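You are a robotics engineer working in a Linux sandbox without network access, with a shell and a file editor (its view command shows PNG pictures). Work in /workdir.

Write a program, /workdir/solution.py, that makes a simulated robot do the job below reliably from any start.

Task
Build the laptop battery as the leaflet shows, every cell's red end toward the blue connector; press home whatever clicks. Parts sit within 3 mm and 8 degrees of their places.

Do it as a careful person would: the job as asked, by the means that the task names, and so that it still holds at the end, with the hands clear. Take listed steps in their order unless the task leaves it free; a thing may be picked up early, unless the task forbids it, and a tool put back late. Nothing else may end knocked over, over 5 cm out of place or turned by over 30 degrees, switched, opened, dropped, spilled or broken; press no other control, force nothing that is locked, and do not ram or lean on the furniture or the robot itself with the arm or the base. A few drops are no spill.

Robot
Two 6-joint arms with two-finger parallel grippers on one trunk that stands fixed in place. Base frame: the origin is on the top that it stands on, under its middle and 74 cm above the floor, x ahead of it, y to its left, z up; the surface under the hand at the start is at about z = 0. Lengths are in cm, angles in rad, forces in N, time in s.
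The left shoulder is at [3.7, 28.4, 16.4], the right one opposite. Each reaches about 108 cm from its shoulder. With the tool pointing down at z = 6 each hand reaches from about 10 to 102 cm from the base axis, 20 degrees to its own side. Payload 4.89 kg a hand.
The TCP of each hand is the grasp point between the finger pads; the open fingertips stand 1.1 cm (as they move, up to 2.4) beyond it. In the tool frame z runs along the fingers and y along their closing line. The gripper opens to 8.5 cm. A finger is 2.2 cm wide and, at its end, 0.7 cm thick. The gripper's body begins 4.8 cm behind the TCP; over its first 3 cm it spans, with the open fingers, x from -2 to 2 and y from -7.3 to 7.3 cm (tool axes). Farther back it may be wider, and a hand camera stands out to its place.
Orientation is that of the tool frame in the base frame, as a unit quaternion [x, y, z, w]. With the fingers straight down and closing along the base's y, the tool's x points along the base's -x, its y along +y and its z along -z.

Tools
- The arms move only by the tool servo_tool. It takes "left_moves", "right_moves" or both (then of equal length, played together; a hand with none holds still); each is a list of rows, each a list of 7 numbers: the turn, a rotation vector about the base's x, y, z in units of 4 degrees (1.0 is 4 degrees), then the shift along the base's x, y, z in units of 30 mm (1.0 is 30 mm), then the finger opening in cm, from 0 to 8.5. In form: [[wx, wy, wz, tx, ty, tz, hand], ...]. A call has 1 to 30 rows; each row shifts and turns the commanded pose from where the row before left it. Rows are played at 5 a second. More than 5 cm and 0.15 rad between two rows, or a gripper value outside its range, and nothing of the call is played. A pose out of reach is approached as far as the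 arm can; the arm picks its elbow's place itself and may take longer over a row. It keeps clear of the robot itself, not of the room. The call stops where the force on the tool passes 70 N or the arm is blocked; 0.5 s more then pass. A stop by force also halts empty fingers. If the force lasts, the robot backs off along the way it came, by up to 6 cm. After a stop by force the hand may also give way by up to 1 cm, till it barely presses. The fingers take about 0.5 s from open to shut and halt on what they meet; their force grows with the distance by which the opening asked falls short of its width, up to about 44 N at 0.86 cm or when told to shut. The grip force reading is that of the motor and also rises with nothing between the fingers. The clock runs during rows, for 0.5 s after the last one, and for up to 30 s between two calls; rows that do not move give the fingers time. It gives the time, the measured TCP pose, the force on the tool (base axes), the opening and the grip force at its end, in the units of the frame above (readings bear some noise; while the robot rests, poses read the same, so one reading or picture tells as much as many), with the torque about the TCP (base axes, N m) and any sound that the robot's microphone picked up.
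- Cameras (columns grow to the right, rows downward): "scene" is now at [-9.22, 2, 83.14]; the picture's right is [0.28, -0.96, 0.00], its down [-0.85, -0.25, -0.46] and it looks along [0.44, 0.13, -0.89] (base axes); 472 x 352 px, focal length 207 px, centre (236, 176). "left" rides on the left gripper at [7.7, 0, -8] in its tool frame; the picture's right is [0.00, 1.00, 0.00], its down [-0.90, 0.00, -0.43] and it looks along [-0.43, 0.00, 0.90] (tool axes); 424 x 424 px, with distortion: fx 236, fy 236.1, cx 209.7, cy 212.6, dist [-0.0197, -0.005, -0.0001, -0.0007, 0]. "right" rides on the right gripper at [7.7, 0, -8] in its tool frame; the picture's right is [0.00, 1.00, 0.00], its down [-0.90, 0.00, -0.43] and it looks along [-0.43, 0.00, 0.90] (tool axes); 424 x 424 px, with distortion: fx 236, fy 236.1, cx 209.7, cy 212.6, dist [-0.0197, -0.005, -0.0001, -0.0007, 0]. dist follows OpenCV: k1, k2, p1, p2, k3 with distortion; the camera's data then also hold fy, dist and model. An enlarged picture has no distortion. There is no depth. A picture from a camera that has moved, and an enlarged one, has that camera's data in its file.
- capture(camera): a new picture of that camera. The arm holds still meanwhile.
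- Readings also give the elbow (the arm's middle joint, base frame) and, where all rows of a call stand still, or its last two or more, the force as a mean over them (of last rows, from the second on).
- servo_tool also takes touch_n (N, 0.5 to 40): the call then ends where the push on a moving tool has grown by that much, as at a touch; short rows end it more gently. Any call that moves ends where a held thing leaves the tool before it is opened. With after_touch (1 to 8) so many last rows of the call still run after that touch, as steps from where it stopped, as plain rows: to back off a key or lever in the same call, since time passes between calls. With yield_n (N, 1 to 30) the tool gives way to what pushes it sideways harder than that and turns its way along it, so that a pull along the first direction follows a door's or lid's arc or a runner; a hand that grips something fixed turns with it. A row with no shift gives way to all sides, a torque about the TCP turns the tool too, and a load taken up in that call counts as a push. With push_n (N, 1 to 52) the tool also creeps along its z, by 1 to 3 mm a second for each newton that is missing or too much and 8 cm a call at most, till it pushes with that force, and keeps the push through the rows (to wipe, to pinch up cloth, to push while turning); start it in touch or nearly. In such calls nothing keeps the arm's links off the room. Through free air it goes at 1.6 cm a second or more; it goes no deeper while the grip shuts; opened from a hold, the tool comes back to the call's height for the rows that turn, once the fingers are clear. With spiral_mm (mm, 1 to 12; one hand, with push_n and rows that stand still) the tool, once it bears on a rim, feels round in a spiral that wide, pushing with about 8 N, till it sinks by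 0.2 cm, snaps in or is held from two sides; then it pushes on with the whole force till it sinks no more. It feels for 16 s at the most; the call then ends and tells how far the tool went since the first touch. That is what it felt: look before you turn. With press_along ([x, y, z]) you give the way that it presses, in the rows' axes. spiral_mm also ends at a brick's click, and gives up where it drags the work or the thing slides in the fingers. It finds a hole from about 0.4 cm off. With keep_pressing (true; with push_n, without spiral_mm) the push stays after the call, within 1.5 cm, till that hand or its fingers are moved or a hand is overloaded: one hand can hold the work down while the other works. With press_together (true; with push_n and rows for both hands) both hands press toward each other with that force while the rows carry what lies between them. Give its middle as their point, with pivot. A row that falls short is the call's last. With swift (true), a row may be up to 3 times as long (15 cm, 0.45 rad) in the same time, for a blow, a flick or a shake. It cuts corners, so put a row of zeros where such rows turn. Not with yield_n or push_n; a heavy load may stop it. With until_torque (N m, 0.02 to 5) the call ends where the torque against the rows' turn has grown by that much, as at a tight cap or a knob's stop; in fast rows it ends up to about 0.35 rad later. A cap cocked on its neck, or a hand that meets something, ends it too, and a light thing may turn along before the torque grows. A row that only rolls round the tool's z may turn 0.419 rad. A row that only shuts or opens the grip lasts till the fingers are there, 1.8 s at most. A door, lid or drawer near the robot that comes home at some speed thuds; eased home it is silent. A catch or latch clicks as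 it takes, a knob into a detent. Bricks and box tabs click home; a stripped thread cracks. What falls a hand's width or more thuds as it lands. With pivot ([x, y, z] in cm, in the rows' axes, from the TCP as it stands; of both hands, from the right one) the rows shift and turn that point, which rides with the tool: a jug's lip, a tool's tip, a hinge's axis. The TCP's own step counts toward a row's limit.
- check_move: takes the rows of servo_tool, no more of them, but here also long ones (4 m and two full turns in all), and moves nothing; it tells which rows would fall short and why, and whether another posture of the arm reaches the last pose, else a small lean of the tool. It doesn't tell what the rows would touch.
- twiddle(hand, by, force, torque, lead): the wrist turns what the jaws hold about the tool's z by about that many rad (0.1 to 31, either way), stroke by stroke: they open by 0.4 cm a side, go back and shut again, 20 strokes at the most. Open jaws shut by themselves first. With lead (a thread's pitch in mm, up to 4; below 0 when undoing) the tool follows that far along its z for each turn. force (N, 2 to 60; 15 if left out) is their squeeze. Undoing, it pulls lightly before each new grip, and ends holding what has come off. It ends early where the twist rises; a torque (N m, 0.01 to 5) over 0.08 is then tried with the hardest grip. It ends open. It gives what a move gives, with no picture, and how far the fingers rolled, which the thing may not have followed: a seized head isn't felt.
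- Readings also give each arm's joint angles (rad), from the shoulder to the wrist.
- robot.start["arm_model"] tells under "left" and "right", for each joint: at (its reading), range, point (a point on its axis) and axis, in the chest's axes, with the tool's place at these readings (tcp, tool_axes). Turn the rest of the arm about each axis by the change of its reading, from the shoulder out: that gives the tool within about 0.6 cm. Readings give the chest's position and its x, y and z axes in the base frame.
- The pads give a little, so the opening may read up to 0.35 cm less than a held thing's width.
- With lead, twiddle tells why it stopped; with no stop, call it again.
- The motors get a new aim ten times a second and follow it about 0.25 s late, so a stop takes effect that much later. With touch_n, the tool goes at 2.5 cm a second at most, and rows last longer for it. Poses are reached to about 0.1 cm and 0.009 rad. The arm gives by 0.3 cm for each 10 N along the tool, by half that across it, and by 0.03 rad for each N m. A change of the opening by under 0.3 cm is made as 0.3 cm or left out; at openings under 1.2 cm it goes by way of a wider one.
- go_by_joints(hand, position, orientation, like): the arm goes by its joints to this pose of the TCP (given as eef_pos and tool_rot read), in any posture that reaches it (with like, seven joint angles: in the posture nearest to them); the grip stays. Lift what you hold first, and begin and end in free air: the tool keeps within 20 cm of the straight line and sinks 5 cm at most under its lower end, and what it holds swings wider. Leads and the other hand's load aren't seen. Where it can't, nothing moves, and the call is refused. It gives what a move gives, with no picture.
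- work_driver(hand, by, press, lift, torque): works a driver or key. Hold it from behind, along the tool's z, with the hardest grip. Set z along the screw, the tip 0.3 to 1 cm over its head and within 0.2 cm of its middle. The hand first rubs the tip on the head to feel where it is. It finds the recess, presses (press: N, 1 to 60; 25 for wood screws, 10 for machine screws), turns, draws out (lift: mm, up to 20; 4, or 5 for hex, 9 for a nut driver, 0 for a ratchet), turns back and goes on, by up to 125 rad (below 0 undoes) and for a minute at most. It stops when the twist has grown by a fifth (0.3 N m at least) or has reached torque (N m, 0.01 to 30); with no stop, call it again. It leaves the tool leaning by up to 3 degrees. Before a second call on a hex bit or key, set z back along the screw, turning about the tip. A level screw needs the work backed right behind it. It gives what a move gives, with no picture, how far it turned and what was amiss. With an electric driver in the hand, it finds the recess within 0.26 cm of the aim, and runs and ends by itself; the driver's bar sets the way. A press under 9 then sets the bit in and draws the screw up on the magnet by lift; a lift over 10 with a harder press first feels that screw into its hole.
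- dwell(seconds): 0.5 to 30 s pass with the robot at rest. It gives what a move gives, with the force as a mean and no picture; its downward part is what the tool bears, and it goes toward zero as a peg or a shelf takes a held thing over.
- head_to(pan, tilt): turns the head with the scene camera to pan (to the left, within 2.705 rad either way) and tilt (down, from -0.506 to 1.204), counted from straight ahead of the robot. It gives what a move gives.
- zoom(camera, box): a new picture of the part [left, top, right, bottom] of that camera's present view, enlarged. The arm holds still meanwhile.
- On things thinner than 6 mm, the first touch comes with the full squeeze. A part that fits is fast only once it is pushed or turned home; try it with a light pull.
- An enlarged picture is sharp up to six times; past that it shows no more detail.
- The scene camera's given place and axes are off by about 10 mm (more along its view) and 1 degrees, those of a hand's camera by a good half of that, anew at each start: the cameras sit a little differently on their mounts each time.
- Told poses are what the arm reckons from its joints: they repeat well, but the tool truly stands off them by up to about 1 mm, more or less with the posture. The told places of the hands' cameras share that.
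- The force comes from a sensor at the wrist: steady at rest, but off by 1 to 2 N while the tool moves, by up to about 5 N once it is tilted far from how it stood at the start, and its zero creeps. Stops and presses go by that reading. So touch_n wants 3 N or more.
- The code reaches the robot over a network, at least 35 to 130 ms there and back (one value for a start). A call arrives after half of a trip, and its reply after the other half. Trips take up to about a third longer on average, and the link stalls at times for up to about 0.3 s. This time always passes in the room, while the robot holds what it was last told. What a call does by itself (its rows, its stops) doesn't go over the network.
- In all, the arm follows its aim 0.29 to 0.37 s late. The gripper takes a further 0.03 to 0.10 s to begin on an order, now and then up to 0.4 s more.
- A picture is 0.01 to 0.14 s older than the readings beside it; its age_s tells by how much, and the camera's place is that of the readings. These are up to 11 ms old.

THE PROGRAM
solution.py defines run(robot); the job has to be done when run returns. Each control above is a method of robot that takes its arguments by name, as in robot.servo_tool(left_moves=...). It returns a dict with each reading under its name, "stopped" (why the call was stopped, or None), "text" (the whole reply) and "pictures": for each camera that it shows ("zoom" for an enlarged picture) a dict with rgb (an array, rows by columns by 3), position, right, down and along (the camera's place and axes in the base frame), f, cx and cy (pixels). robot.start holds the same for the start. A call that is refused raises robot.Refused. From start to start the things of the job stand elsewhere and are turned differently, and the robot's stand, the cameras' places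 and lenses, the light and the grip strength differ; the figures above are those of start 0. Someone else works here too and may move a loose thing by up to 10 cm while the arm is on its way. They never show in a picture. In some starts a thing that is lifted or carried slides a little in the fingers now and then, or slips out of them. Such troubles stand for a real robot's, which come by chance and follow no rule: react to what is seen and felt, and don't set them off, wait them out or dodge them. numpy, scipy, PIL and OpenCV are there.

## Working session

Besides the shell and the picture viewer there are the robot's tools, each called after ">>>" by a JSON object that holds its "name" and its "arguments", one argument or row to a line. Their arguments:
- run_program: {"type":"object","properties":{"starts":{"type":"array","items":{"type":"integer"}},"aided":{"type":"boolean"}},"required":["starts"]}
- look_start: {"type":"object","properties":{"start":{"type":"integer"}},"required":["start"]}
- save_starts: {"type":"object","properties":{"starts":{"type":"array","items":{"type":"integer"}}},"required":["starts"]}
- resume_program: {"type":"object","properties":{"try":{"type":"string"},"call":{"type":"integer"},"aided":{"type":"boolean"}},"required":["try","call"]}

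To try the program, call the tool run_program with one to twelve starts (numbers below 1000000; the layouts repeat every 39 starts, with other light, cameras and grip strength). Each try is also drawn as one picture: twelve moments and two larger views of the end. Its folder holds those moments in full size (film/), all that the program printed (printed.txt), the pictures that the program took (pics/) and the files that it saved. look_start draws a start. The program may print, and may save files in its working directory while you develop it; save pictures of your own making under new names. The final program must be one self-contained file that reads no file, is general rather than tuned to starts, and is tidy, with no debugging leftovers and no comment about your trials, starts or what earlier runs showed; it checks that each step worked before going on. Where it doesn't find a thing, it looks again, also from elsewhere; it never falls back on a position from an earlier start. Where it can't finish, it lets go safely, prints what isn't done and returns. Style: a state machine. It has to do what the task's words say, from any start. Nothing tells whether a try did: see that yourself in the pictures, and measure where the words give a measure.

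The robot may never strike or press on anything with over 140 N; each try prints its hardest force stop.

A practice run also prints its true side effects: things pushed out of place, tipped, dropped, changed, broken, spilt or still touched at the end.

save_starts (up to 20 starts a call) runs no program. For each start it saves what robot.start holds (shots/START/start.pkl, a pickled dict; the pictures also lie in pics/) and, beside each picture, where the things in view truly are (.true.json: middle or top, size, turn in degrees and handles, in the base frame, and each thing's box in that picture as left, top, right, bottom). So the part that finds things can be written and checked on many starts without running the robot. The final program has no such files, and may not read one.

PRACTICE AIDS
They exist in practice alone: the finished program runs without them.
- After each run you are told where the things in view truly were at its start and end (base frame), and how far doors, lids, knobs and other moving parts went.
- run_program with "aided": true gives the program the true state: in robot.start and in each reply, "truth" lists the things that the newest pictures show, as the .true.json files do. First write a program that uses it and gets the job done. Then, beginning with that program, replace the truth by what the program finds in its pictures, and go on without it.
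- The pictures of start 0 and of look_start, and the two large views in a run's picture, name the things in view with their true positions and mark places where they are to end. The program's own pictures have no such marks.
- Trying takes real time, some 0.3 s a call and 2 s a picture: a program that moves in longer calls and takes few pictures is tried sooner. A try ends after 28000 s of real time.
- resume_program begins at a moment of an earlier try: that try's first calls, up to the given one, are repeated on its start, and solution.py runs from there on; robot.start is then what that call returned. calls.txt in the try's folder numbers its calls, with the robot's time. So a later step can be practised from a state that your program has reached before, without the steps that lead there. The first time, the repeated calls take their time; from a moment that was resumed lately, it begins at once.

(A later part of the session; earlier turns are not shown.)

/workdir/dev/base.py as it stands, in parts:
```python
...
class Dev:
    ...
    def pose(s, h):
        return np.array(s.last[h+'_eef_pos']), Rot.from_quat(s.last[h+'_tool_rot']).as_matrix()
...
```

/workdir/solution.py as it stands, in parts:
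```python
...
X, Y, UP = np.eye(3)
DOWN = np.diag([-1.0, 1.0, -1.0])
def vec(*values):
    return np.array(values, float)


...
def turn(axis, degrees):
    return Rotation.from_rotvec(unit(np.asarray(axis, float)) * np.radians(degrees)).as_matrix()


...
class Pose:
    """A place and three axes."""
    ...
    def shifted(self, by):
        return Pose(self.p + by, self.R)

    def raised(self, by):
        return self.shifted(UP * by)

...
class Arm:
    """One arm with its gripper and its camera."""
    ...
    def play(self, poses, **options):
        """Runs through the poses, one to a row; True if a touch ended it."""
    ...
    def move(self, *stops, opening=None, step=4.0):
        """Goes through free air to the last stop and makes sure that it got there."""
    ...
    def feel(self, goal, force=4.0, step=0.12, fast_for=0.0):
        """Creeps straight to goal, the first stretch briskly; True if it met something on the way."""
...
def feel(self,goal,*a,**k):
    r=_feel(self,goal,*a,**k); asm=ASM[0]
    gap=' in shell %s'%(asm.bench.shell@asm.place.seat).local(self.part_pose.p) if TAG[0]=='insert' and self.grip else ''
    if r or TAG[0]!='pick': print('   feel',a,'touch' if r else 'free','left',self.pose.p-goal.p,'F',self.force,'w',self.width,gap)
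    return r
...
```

View /tmp/m.png

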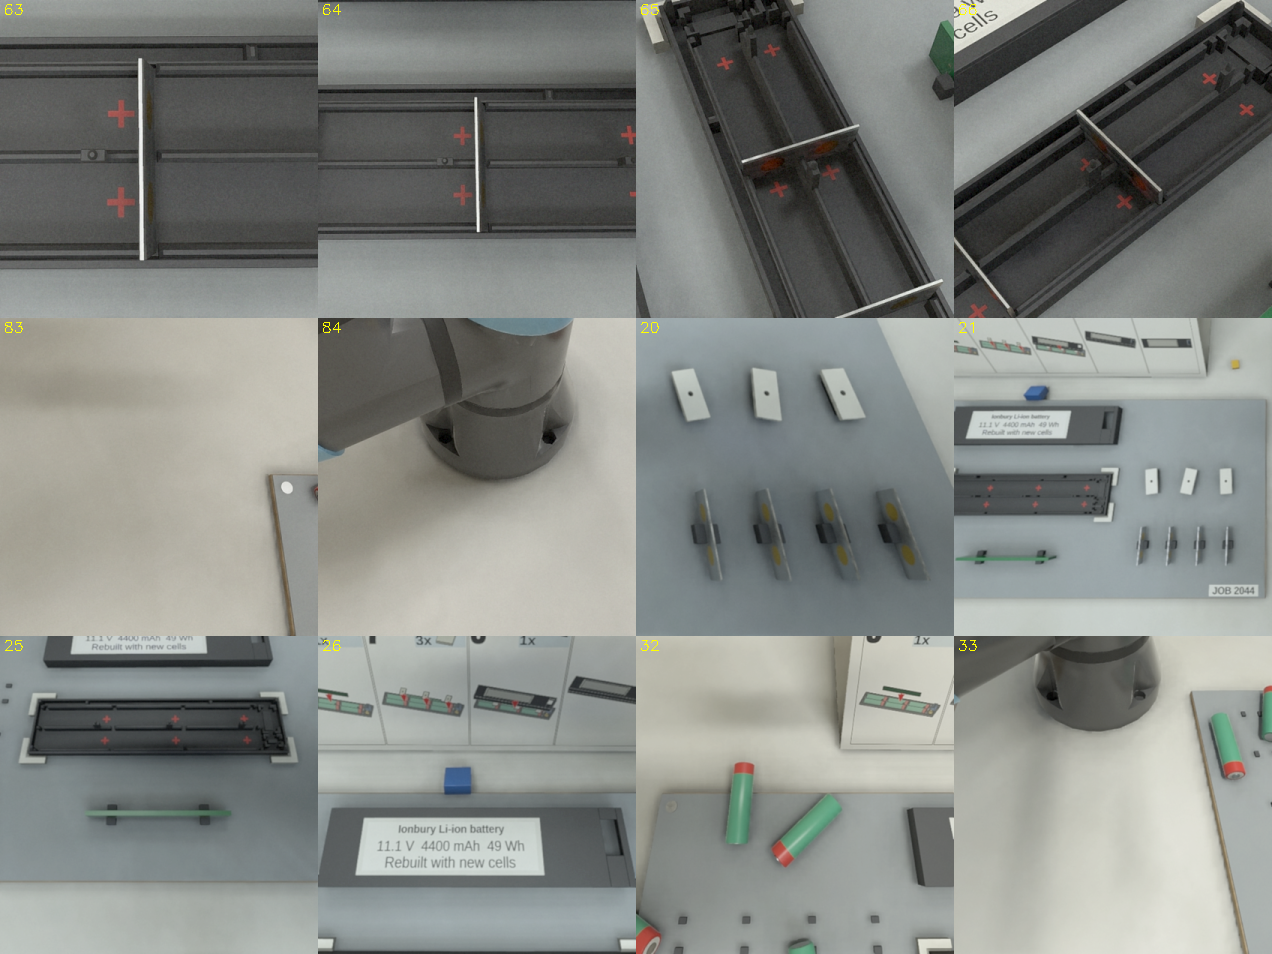

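```bash
cd /workdir && awk '/^\[examine\].* cell \[-7.75  0.85/{f=1} f' runs/019_start17/trace.txt | cut -c1-180 | grep -v "take w\|^\[pick\|^\[insert\|^\[press\|^\[check\|wer shell\|^   #.*ell clamp\|^   #.* cell v" | head -150
```

```text
[examine] t=95 call=97 cell [-7.75  0.85]
   recognise cell v[36, 37] #23 sup 0.78 [30.04 26.28  1.96] y-167.8 t0.0 R2[-0. -0.  1.] T[30.0, 26.3, 2.2] y-168 t2
   plan left fit cost 0.0 open 2.90 roll 17 z[ 0.  0. -1.] 0.6s
   HOLD cell truth-expected (tool axes) [ 0.22 -0.02 -0.18] tilt 2; taken [-0.01 -0.01  0.01]
   feel (4,) free left [ 0.02 -0.03 -0.05] F [-0.6  0.4 -0.4] w 1.79  in shell [0.04 0.02 0.2 ]
   feel (5,) touch left [-0.01 -0.03  0.69] F [-0.5  0.7  1.1] w 0.0 
   heights [-0.01] snapped False
[examine] t=144 call=133 cell [-0.89  0.85]
   recognise cell v[42, 43] #31 sup 0.83 [40.69 26.39  1.92] y131.5 t0.0 R2[0. 0. 1.] T[40.7, 26.4, 1.9] y132 t0
   plan left fit cost 0.0 open 2.90 roll -44 z[-0.  0. -1.] 0.6s
   HOLD cell truth-expected (tool axes) [ 0.17 -0.02  0.05] tilt 1; taken [-0.   -0.01 -0.  ]
   feel (4,) free left [0.01 0.   0.12] F [-0.3  0.7 -0.4] w 1.79  in shell [-0.01  0.01  0.57]
   feel (5,) touch left [0.01 0.02 0.71] F [0.2 0.4 0.7] w 0.0 
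   heights [0.01] snapped False
[examine] t=193 call=168 cell [5.97 0.85]
   recognise cell v[48, 49] #38 sup 0.83 [18.92 31.7   1.95] y-89.7 t0.0 R2[ 0. -0.  1.] T[18.9, 31.7, 1.9] y-90 t0
   plan left fit cost 2.1 open 2.90 roll -85 z[-0.26  0.17 -0.95] 6.8s
   HOLD cell truth-expected (tool axes) [-0.05  0.03  0.01] tilt 15; taken [0.01 0.02 0.02]
   feel (4,) free left [ 0.06 -0.02 -0.03] F [-0.5  0.3  0. ] w 1.79  in shell [0.01 0.05 0.27]
   feel (5,) touch left [ 0.04 -0.03  0.66] F [-0.1  0.3  0.9] w 0.0 
   heights [-0.04] snapped False
[examine] t=253 call=217 cell [-7.75 -1.35]
   recognise cell v[54, 55] #48 sup 0.81 [42.91 32.1   1.93] y-1.3 t0.0 R2[-0. -0.  1.] T[42.9, 32.1, 1.9] y-1 t0
   plan left fit cost 0.0 open 2.90 roll -6 z[-0.  0. -1.] 0.6s
   HOLD cell truth-expected (tool axes) [-0.05  0.06  0.3 ] tilt 0; taken [-0.    0.03  0.  ]
   feel (4,) free left [-0.01  0.05  0.06] F [-0.3  0.5 -0.5] w 1.79  in shell [-0.04 -0.02  1.11]
   feel (5,) touch left [-0.03  0.04  0.68] F [-0.4  0.4  1.1] w 0.0 
   heights [-0.02] snapped False
[examine] t=298 call=252 cell [-0.89 -1.35]
   recognise cell v[60, 61] #55 sup 0.82 [24.62 35.57  1.92] y70.8 t0.0 R2[-0. -0.  1.] T[24.6, 35.6, 1.9] y71 t45
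   plan left fit cost 1.2 open 2.90 roll 60 z[-0.24  0.08 -0.97] 0.7s
   HOLD cell truth-expected (tool axes) [-0.1  -0.03  0.04] tilt 29; taken [ 0.   -0.02 -0.02]
   feel (4,) free left [-0.04  0.05  0.02] F [-1.1  0.8 -0.8] w 1.79  in shell [-0.06 -0.04  1.07]
   feel (5,) touch left [-0.01  0.05  0.67] F [-0.5  0.2  0.7] w 0.0 
   heights [-0.03] snapped False
[examine] t=352 call=290 cell [ 5.97 -1.35]
   recognise cell v[66, 67] #61 sup 0.76 [34.47 40.16  1.75] y-114.8 t17.2 R2[ 0.3  -0.    0.96] T[34.5, 40.2, 1.7] y-114 t17
   plan left fit cost 0.0 open 2.90 roll 30 z[-0.12 -0.27 -0.96] 0.5s
   HOLD cell truth-expected (tool axes) [ 0.09 -0.03 -0.06] tilt 7; taken [0.02 0.04 0.01]
   feel (4,) free left [-0.04 -0.1  -0.04] F [ 0.   0.9 -0.4] w 1.79  in shell [ 0.1  -0.03  1.11]
   feel (5,) touch left [-0.01 -0.09  0.65] F [-0.5  0.4  0.8] w 0.0 
   heights [-0.05] snapped False
[inspect] t=398 call=324 
[examine] t=410 call=334 thermal fuse [10.86 -1.59]
   recognise rmal fuse v[72, 73, 74] #74 sup 0.84 [ 49.73 -23.43   0.38] y97.7 t90.0 R2[-0. -1. -0.] T[49.7, -23.5, 0.4] y98 t90
   plan right roll cost 3.0 open 2.10 roll 1 z[ 0.57  0.08 -0.82] 1.2s
   #75 rmal fuse v[75] sup 0.00 [ 49.73 -23.43   0.38] y97.7 t90.0 d[0. 0. 0.] w[0. 0. 0.] T[47.6, -31.9, 0.4] y103 t90
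pick: the thermal fuse seems to have moved
[recover] t=425 call=346 
   feel (20,) free left [-0.01  0.03 -0.05] F [-0.2  0.7 -2. ] w 2.69 
[examine] t=429 call=348 thermal fuse [10.86 -1.59]
   recognise rmal fuse v[76, 77, 78] #77 sup 0.00 [ 49.73 -23.43   0.39] y97.7 t90.0 R2[-0. -1.  0.] T[47.6, -31.9, 0.4] y103 t90
The thermal fuse is not where it was expected.
[search] t=440 call=357 thermal fuse [10.86 -1.59]
   take_in v79 {'plate': -3, 'clamp': -1}
[examine] t=443 call=360 thermal fuse [10.86 -1.59]
   recognise rmal fuse v[80, 81, 82] #89 sup 0.90 [ 47.65 -31.93   0.39] y-76.8 t90.0 R2[-0.  1. -0.] T[47.6, -31.9, 0.4] y103 t90
   plan right roll cost 3.0 open 2.10 roll 23 z[ 0.56  0.13 -0.82] 0.6s
   #90 rmal fuse v[83] sup 0.96 [ 47.69 -31.89   0.39] y-77.0 t90.0 d[ 0.04  0.03 -0.  ] w[-0.   0.  -0.1] T[47.6, -31.9, 0.4] y103 t90
[set_aside] t=464 call=379 
   !! stopped in row 18 (right hand): the held thing left the tool; the commanded pose is now the measured one t=468.9 [21.84 -5.45  6.54]
set_aside: the part slipped out of the fingers
[recover] t=469 call=381 
   feel (20,) free left [ 0.03 -0.02  0.  ] F [ 0.  -0.9  2.4] w 0.61 
[examine] t=474 call=384 thermal fuse [10.86 -1.59]
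   recognise rmal fuse v[84, 85, 86] #102 sup 0.76 [19.49 -4.13  1.64] y-9.8 t90.0 R2[-1.  0.  0.] T[19.5, -4.1, 1.6] y60 t90
   plan right roll cost 5.0 open 1.60 roll 39 z[ 0.08  0.46 -0.88] 1.0s
   #103 rmal fuse v[87] sup 0.96 [19.45 -4.13  1.64] y-13.9 t90.0 d[-0.04  0.   -0.  ] w[-0.  -0.   2.5] T[19.5, -4.1, 1.6] y60 t90
[set_aside] t=493 call=401 
   feel (4,) touch left [ 0.06 -0.03  0.44] F [ 0.1 -1.3  2.8] w 0.67 
[examine] t=506 call=408 thermal fuse [10.86 -1.59]
   recognise rmal fuse v[88, 89, 90] #115 sup 0.83 [19.84 -5.37  1.75] y88.9 t0.0 R2[-0. -0.  1.] T[19.8, -5.4, 1.7] y-90 t0
   plan right fit cost 0.0 open 1.60 roll 39 z[ 0. -0. -1.] 1.0s
   #116 rmal fuse v[91] sup 0.96 [19.84 -5.36  1.74] y90.1 t0.0 d[ 0.01  0.   -0.  ] w[0.  0.  1.2] T[19.8, -5.4, 1.7] y-90 t0
   #117 rmal fuse v[92] sup 0.39 [28.21 -5.54  4.6 ] y89.8 t0.3 d[0.02 0.   0.01] w[-0.   0.1  0. ] T[28.2, -5.6, 4.6] y-90 t3
   #118 rmal fuse v[92] sup 0.53 [28.21 -5.52  4.51] y89.8 t0.3 d[0.  0.  0.1] w[-0.  0.  0.] T[28.2, -5.6, 4.6] y-90 t3
   HOLD rmal fuse truth-expected (tool axes) [ 0.07  0.05 -0.03] tilt 3; taken [-0.01  0.04  0.06]
   feel (10,) touch left [-0.    0.06  0.55] F [0.  0.3 1.7] w 0.7  in shell [-0.05 -0.01  0.05]
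   feel (5,) touch left [ 0.05 -0.03  0.82] F [ 0.7 -0.1  1.1] w 0.0 
   !! heard: snap t=549.4 [28.25 -5.54  5.47]
   push snaps 1 F [-1.5 -1.7 21.8] dz -0.16
   feel (5,) touch left [-0.03  0.05  0.71] F [1.5 0.1 2.2] w 0.0 
   heights [0.01] snapped True
[examine] t=560 call=451 connector [10.85  0.6 ]
   recognise connector v[95, 96, 97] #128 sup 0.79 [44.78  7.16  1.12] y-178.8 t121.3 R2[-0.85 -0.01 -0.52] T[44.8, 7.1, 1.1] y0 t122
   #129 per shell v[95, 96, 97] sup 0.74 [39.56  5.57  1.69] y-90.0 t5.1 d[ 0.14  0.01 -0.36] w[-0.3 -3.5 -0.1] T[39.5, 5.5, 1.8] y-90 t0
   plan right move cost 10.6 open 3.30 roll -38 z[ 0.   -0.01 -1.  ] 1.4s
   #130 connector v[98] sup 0.96 [44.79  7.17  1.12] y-179.0 t121.3 d[ 0.01  0.01 -0.  ] w[ 0.  -0.  -0.2] T[44.8, 7.1, 1.1] y0 t122
[set_aside] t=588 call=476 
   feel (4,) touch left [0.01 0.03 0.42] F [ 0.3 -0.2  0.4] w 2.4 
[examine] t=601 call=483 connector [10.85  0.6 ]
   recognise connector v[99, 100, 101] #139 sup 0.92 [ 39.79 -12.03   1.66] y114.5 t90.0 R2[-1.  0. -0.] T[39.8, -12.0, 1.6] y-105 t90
   plan right roll cost 5.0 open 3.30 roll -16 z[-0.47 -0.   -0.88] 1.3s
   #140 connector v[102] sup 0.86 [ 39.79 -12.02   1.66] y25.4 t90.0 d[ 0.01  0.01 -0.  ] w[-0.  -0.  -0.1] T[39.8, -12.0, 1.6] y-105 t90
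[set_aside] t=620 call=500 
   feel (4,) touch left [-0.1  -0.12  0.46] F [0.3 0.7 0.1] w 2.4 
[examine] t=637 call=516 connector [10.85  0.6 ]
   recognise connector v[103, 104, 105] #153 sup 0.92 [ 40.2  -15.88   2.19] y-90.1 t0.0 R2[0. 0. 1.] T[40.2, -15.9, 2.1] y-90 t0
   plan right fit cost 0.0 open 3.30 roll 70 z[ 0. -0. -1.] 0.9s
   #154 connector v[106] sup 0.96 [ 40.18 -15.9    2.18] y-90.1 t0.0 d[-0.02 -0.02 -0.  ] w[-0. -0. -0.] T[40.2, -15.9, 2.1] y-90 t0
   #155 connector v[107] sup 0.87 [30.44 -5.58  4.84] y-90.2 t0.5 d[ 0.02 -0.01  0.01] w[-0.   0.3  0. ] T[30.5, -5.6, 4.8] y-90 t0
   #156 connector v[107] sup 0.87 [30.45 -5.57  4.82] y-90.2 t0.9 d[ 0.   -0.01  0.03] w[-0.   0.7  0. ] T[30.5, -5.6, 4.8] y-90 t0
   HOLD connector truth-expected (tool axes) [ 0.02 -0.04  0.06] tilt 0; taken [-0.01  0.02  0.01]
   feel (10,) touch left [0.04 0.03 1.04] F [ 0.6 -0.3  1.3] w 2.4  in shell [-0.02  0.03  0.55]
   feel (10,) touch left [-0.01 -0.02  1.02] F [0.2 0.3 1. ] w 2.4  in shell [ 0.02 -0.14  0.52]
   feel (10,) touch left [-0.04  0.    1.05] F [0.6 0.1 1.1] w 2.4  in shell [-0.02  0.09  0.55]
   feel (10,) touch left [0.03 0.03 0.96] F [-0.1  0.1  1. ] w 2.4  in shell [-0.14  0.02  0.47]
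   feel (10,) touch left [-0.01 -0.07  1.04] F [0.1 0.4 0.9] w 2.4  in shell [ 0.19 -0.02  0.54]
   feel (10,) touch left [0.03 0.06 0.65] F [ 0.3 -0.1  1.7] w 2.4  in shell [-0.18 -0.1   0.15]
   feel (5,) touch left [-0.01 -0.05  0.86] F [-0.3 -0.8  0.9] w 0.0 
   !! heard: snap t=707.4 [30.49 -5.58  6.01]
   push snaps 1 F [-2.  -4.6 16.5] dz -0.16
   feel (5,) touch left [-0.02 -0.01  0.73] F [-0.4 -0.2  0.8] w 0.0 
   heights [0.03] snapped True
[inspect] t=712 call=567 
[inspect] t=718 call=573 
[examine] t=718 call=573 protection board [-0.89  2.31]
   recognise ion board v[110, 111] #168 sup 0.60 [21.8   5.49  1.98] y90.2 t0.0 R2[ 0. -0.  1.] T[21.8, 5.5, 2.0] y-90 t0
   plan right fit cost 0.0 open 1.30 roll 34 z[ 0.  0. -1.] 1.0s
   #169 ion board v[112] sup 0.78 [21.8   5.51  1.98] y90.0 t0.0 d[-0.    0.02 -0.  ] w[-0.   0.  -0.2] T[21.8, 5.5, 2.0] y-90 t0
   #170 ion board v[113] sup 0.62 [32.05  6.25  5.01] y90.4 t0.6 d[0. 0. 0.] w[ 0.2  0.7 -0.3] T[32.1, 6.3, 4.9] y-90 t3
   #171 ion board v[113] sup 0.61 [32.04  6.23  4.57] y90.3 t4.3 d[0.02 0.01 0.44] w[ 0.2 -4.1 -0.2] T[32.1, 6.3, 4.9] y-90 t3
   HOLD ion board truth-expected (tool axes) [-0.03 -0.04  0.07] tilt 3; taken [ 0.02  0.01 -0.04]
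   feel (4,) free left [-0.09  0.05  0.09] F [-0.2  2.4  1.3] w 0.35  in shell [-0.07 -0.08  0.39]
   feel (5,) touch left [-0.04  0.03  0.67] F [-0.3 -0.2  0.9] w 0.0 
   feel (5,) touch left [-0.05  0.01  0.69] F [-0.1 -1.   0.3] w 0.0 
   heights [-0.03 -0.01] snapped False
   #173 ion board v[116] sup 0.82 [32.24  6.41  2.19] y90.4 t0.2 d[ 0.19 -0.11  0.  ] w[ 0.2 -0.   0.2] T[32.2, 6.4, 2.2] y-90 t0
[examine] t=774 call=617 cell clamp [-5.71 -0.25]
   recognise ell clamp v[117, 118] #174 sup 0.22 [32.93 -1.71  2.69] y-168.3 t17.5 R2[-0.01 -0.3   0.95] 
The cell clamp is not where it was expected.
[examine] t=778 call=623 cell clamp [-5.71 -0.25]
   recognise ell clamp v[119, 120] #186 sup 0.93 [ 31.48 -12.48   2.03] y-81.8 t0.0 R2[-0. -0.  1.] T[31.5, -12.5, 2.0] y-82 t0
   plan right fit cost 0.0 open 2.70 roll -21 z[-0.  0. -1.] 1.1s
   HOLD ell clamp truth-expected (tool axes) [-0.03 -0.02  0.  ] tilt 1; taken [ 0.01 -0.01  0.  ]
   feel (8,) touch left [-0.01  0.15  0.53] F [-0.9 -0.1  1.2] w 1.6  in shell [-0.14 -0.01  0.11]
   feel (5,) touch left [-0.02 -0.03  0.82] F [ 0.  -0.4  1. ] w 0.0 
   !! heard: snap t=819.5 [29.57 11.06  5.76]
   push snaps 1 F [-3.4 -4.5 27.3] dz -0.20
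press: the right arm fell short
[recover] t=828 call=664 
   feel (20,) touch left [ 0.01 -0.02 -2.4 ] F [-0.8 -1.1  1.8] w 0.67 
[examine] t=832 call=666 cell clamp [-5.71 -0.25]
   recognise ell clamp v[125, 126] #197 sup 0.93 [29.62 11.28  3.31] y89.9 t1.9 R2[-0.03  0.02  1.  ] T[29.6, 11.3, 3.2] y-90 t0
   feel (5,) touch left [-0.04  0.    0.69] F [-0.3 -0.7  1.2] w 0.0 
   heights [-0.01] snapped True
[examine] t=848 call=683 cell clamp [ 1.16 -0.25]
   recognise ell clamp v[129, 130] #210 sup 0.90 [ 31.5  -17.67   2.02] y-99.8 t0.0 R2[-0. -0.  1.] T[31.5, -17.7, 2.0] y-100 t0
   plan right fit cost 0.0 open 2.70 roll -31 z[-0.  0. -1.] 1.1s
   HOLD ell clamp truth-expected (tool axes) [-0.01 -0.    0.01] tilt 0; taken [-0.02  0.02 -0.03]
```

```bash
cd /workdir && cat > dev/x_settle.py <<'EOF'
def run(robot):
    arm=Arm(robot,'right'); rng=np.random.default_rng(0)
    for base in (vec(34,12,8),vec(30,-3,8)):
        goal=Pose(base,turn(UP,90)@DOWN)
        arm.move(arm.aim.raised(max(0,15-arm.aim.p[2])),goal.raised(6)); 
        for k in range(5):
            a=rng.uniform(0,360); d=(2,0.12,0.12,2,0.12)[k]
            arm.move(goal.shifted(turn(UP,a)@X*d).raised(0.6),step=0.7)
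            arm.move(goal.raised(0.6),goal,step=0.7)
            s='%3d %s'%(a,arm.pose.p-goal.p)
            for i in range(3):
                e=goal.p-arm.pose.p
                arm.play([arm.aim.shifted(e*(1,1,0))]); arm.aim=goal
                s+=' %s'%(arm.pose.p-goal.p)[:2]
            arm.feel(goal.raised(-0.4)); s+=' | down %s'%(arm.pose.p-goal.raised(-0.4).p)
            arm.play([arm.aim]*3); s+=' rest %s'%(arm.pose.p-goal.raised(-0.4).p)
            print(s)
EOF
( cat src/*.py; echo "np.set_printoptions(precision=2,suppress=True)"; cat dev/x_settle.py ) > solution.py
```

```text
(no output)
```

>>> {"name": "run_program", "arguments": {
  "starts": [0,5],
  "aided": true
}}

```text
start 0: the program ran to its end; ended at 101 s after 74 calls; force stops 0; side effects: none; picture: runs/020_start0/film.png
truly, at the start (base frame, cm): green battery cell middle [22.8, 23.7, 1.9], turned 90.0 degrees; green battery cell middle [42.9, 32.9, 1.9], turned 113.0 degrees; green battery cell middle [28.2, 23.7, 1.9], turned -90.0 degrees; green battery cell middle [22.6, 34.4, 2.1], turned -61.0 degrees; green battery cell middle [33.6, 23.7, 1.9], turned -90.0 degrees; protection board middle [21.8, 5.5, 2.0], turned -90.0 degrees; cell clamp middle [31.5, -12.5, 2.0], turned -82.0 degrees; cell clamp middle [31.5, -17.7, 2.0], turned -100.0 degrees; cell clamp middle [31.5, -22.9, 2.0], turned -86.0 degrees; connector block middle [42.4, -8.7, 1.6], turned 77.0 degrees; thermal fuse middle [42.3, -28.1, 1.4], turned -35.0 degrees; upper battery shell middle [39.5, 5.5, 1.8], turned -90.0 degrees; battery leaflet middle [56.2, 3.6, 13.3], turned -91.0 degrees; lower battery shell middle [29.8, 5.5, 2.2], turned -90.0 degrees; grey job board middle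 [30.3, 5.5, 1.0], turned -90.0 degrees; orange cloth middle [28.8, -53.1, 1.7], its own corners [[26.4, -49.2, 0.1], [21.1, -56.9, 0.3], [31.8, -61.6, 0.1], [39.6, -44.0, 0.1]], 29% lying open
truly, at the end (base frame, cm): contact plate middle [23.3, -12.0, 1.9], turned -90.0 degrees; green battery cell middle [22.8, 23.7, 1.9], turned 90.0 degrees; green battery cell middle [42.9, 32.9, 1.9], turned 113.0 degrees; green battery cell middle [28.2, 23.7, 1.9], turned -90.0 degrees; green battery cell middle [22.6, 34.4, 2.1], turned -61.0 degrees; green battery cell middle [33.6, 23.7, 1.9], turned -90.0 degrees; protection board middle [21.8, 5.5, 2.0], turned -90.0 degrees; cell clamp middle [31.5, -12.5, 2.0], turned -82.0 degrees; cell clamp middle [31.5, -22.9, 2.0], turned -86.0 degrees; connector block middle [42.4, -8.7, 1.6], turned 83.0 degrees; upper battery shell middle [38.2, 12.0, 1.8], turned -91.0 degrees; lower battery shell middle [29.8, 5.5, 2.2], turned -90.0 degrees; grey job board middle [30.3, 5.5, 1.0], turned -90.0 degrees; battery leaflet middle [56.2, 3.6, 13.3], turned -91.0 degrees
229 [ 0.11 -0.01 -0.05] [-0.   -0.04] [-0.    0.06] [-0.   -0.02] | down [-0.01 -0.05 -0.05] rest [-0.01 -0.05 -0.04]
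 97 [-0.03 -0.01 -0.04] [-0.03 -0.01] [-0.03 -0.01] [0.08 0.03] | down [ 0.07  0.04 -0.08] rest [ 0.07  0.04 -0.07]
 14 [ 0.09  0.03 -0.05] [-0.   -0.01] [ 0.01 -0.01] [ 0.01 -0.01] | down [-0.01  0.   -0.04] rest [-0.01  0.   -0.03]
  5 [ 0.02 -0.03 -0.07] [-0.02  0.05] [ 0.04 -0.05] [-0.08  0.  ] | down [-0.06  0.01 -0.05] rest [-0.05  0.01 -0.04]
292 [-0.05  0.02 -0.04] [-0.05  0.02] [0.03 0.03] [-0.   -0.07] | down [-0.03 -0.07 -0.01] rest [-0.03 -0.06 -0.  ]
328 [0.02 0.05 0.02] [0.02 0.04] [-0.09  0.01] [ 0.03 -0.07] | down [ 0.06 -0.05  0.02] rest [ 0.06 -0.05  0.03]
218 [ 0.01 -0.06  0.03] [-0.01  0.04] [-0.    0.04] [ 0.04 -0.05] | down [ 0.03 -0.06  0.02] rest [ 0.03 -0.06  0.03]
262 [ 0.04 -0.07  0.01] [0.02 0.03] [0.02 0.04] [-0.05 -0.06] | down [-0.04 -0.05 -0.01] rest [-0.04 -0.05 -0.  ]
195 [-0.02 -0.06  0.06] [-0.03 -0.07] [0.04 0.05] [-0.03 -0.04] | down [-0.05 -0.05  0.04] rest [-0.05 -0.05  0.05]
336 [-0.   -0.05  0.04] [-0.02  0.05] [-0.01 -0.01] [-0.02 -0.  ] | down [-0.02 -0.    0.02] rest [-0.02 -0.    0.03]

start 5: the program ran to its end; ended at 101 s after 74 calls; force stops 0; side effects: none; picture: runs/020_start5/film.png
truly, at the start (base frame, cm): green battery cell middle [32.5, 42.9, 1.9], turned -159.0 degrees; green battery cell middle [33.2, 28.7, 1.9], turned -90.0 degrees; green battery cell middle [45.5, 42.9, 1.9], turned -26.0 degrees; green battery cell middle [40.6, 32.2, 1.9], turned 122.0 degrees; cell clamp middle [36.5, -7.5, 2.0], turned -82.0 degrees; cell clamp middle [36.5, -12.7, 2.0], turned -100.0 degrees; cell clamp middle [36.5, -17.9, 2.0], turned -86.0 degrees; connector block middle [47.1, -9.2, 1.6], turned 118.0 degrees; thermal fuse middle [47.5, -20.2, 1.4], turned -1.0 degrees; upper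 battery shell middle [44.5, 10.5, 1.8], turned -90.0 degrees; battery leaflet middle [61.2, 3.4, 13.3], turned -91.0 degrees; lower battery shell middle [34.8, 10.5, 2.2], turned -90.0 degrees; grey job board middle [35.3, 10.5, 1.0], turned -90.0 degrees
truly, at the end (base frame, cm): contact plate middle [28.3, -7.0, 1.9], turned -90.0 degrees; contact plate middle [28.3, -10.8, 1.9], turned -90.0 degrees; contact plate middle [28.3, -14.6, 1.9], turned -90.0 degrees; green battery cell middle [32.5, 42.9, 1.9], turned -159.0 degrees; green battery cell middle [33.2, 28.7, 1.9], turned -90.0 degrees; green battery cell middle [45.5, 42.9, 1.9], turned -26.0 degrees; green battery cell middle [40.6, 32.2, 1.9], turned 122.0 degrees; protection board middle [26.8, 10.5, 2.0], turned -90.0 degrees; cell clamp middle [36.5, -7.5, 2.0], turned -82.0 degrees; cell clamp middle [36.5, -12.7, 2.0], turned -100.0 degrees; upper battery shell middle [44.5, 10.5, 1.8], turned -90.0 degrees; lower battery shell middle [34.8, 10.5, 2.2], turned -90.0 degrees; grey job board middle [35.3, 10.5, 1.0], turned -90.0 degrees; battery leaflet middle [61.2, 3.4, 13.3], turned -91.0 degrees
229 [-0.06 -0.01 -0.02] [0.02 0.  ] [0.01 0.  ] [0.02 0.  ] | down [ 0.03 -0.01 -0.04] rest [ 0.03 -0.01 -0.03]
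 97 [-0.04 -0.01 -0.07] [ 0.05 -0.04] [-0.04  0.09] [ 0.05 -0.02] | down [ 0.03 -0.01  0.02] rest [ 0.03 -0.01  0.03]
 14 [ 0.02 -0.01 -0.02] [ 0.02 -0.01] [-0.07 -0.02] [ 0.02 -0.02] | down [ 0.04  0.05 -0.03] rest [ 0.04  0.05 -0.02]
  5 [0.02 0.04 0.02] [0.03 0.04] [ 0.07 -0.07] [-0.03  0.04] | down [-0.05  0.03 -0.  ] rest [-0.05  0.03  0.01]
292 [-0.07 -0.03 -0.03] [0.04 0.  ] [0.03 0.  ] [-0.07  0.  ] | down [-0.08 -0.01 -0.03] rest [-0.08 -0.01 -0.02]
328 [ 0.03 -0.05 -0.05] [ 0.03 -0.06] [0.03 0.02] [0.03 0.02] | down [-0.09  0.02 -0.  ] rest [-0.08  0.03  0.01]
218 [-0.08 -0.06  0.02] [0.03 0.06] [0.04 0.06] [-0.06 -0.06] | down [-0.08 -0.05  0.04] rest [-0.08 -0.05  0.04]
262 [-0.06 -0.06 -0.05] [ 0.02 -0.06] [0.01 0.05] [0.01 0.05] | down [ 0.01  0.05 -0.05] rest [ 0.01  0.06 -0.04]
195 [-0.06  0.02 -0.02] [ 0.04 -0.07] [0.04 0.03] [-0.06  0.03] | down [-0.06  0.01 -0.05] rest [-0.06  0.01 -0.04]
336 [-0.04  0.04  0.03] [-0.05  0.04] [ 0.06 -0.07] [-0.03  0.03] | down [-0.01  0.   -0.01] rest [-0.  0. -0.]
```

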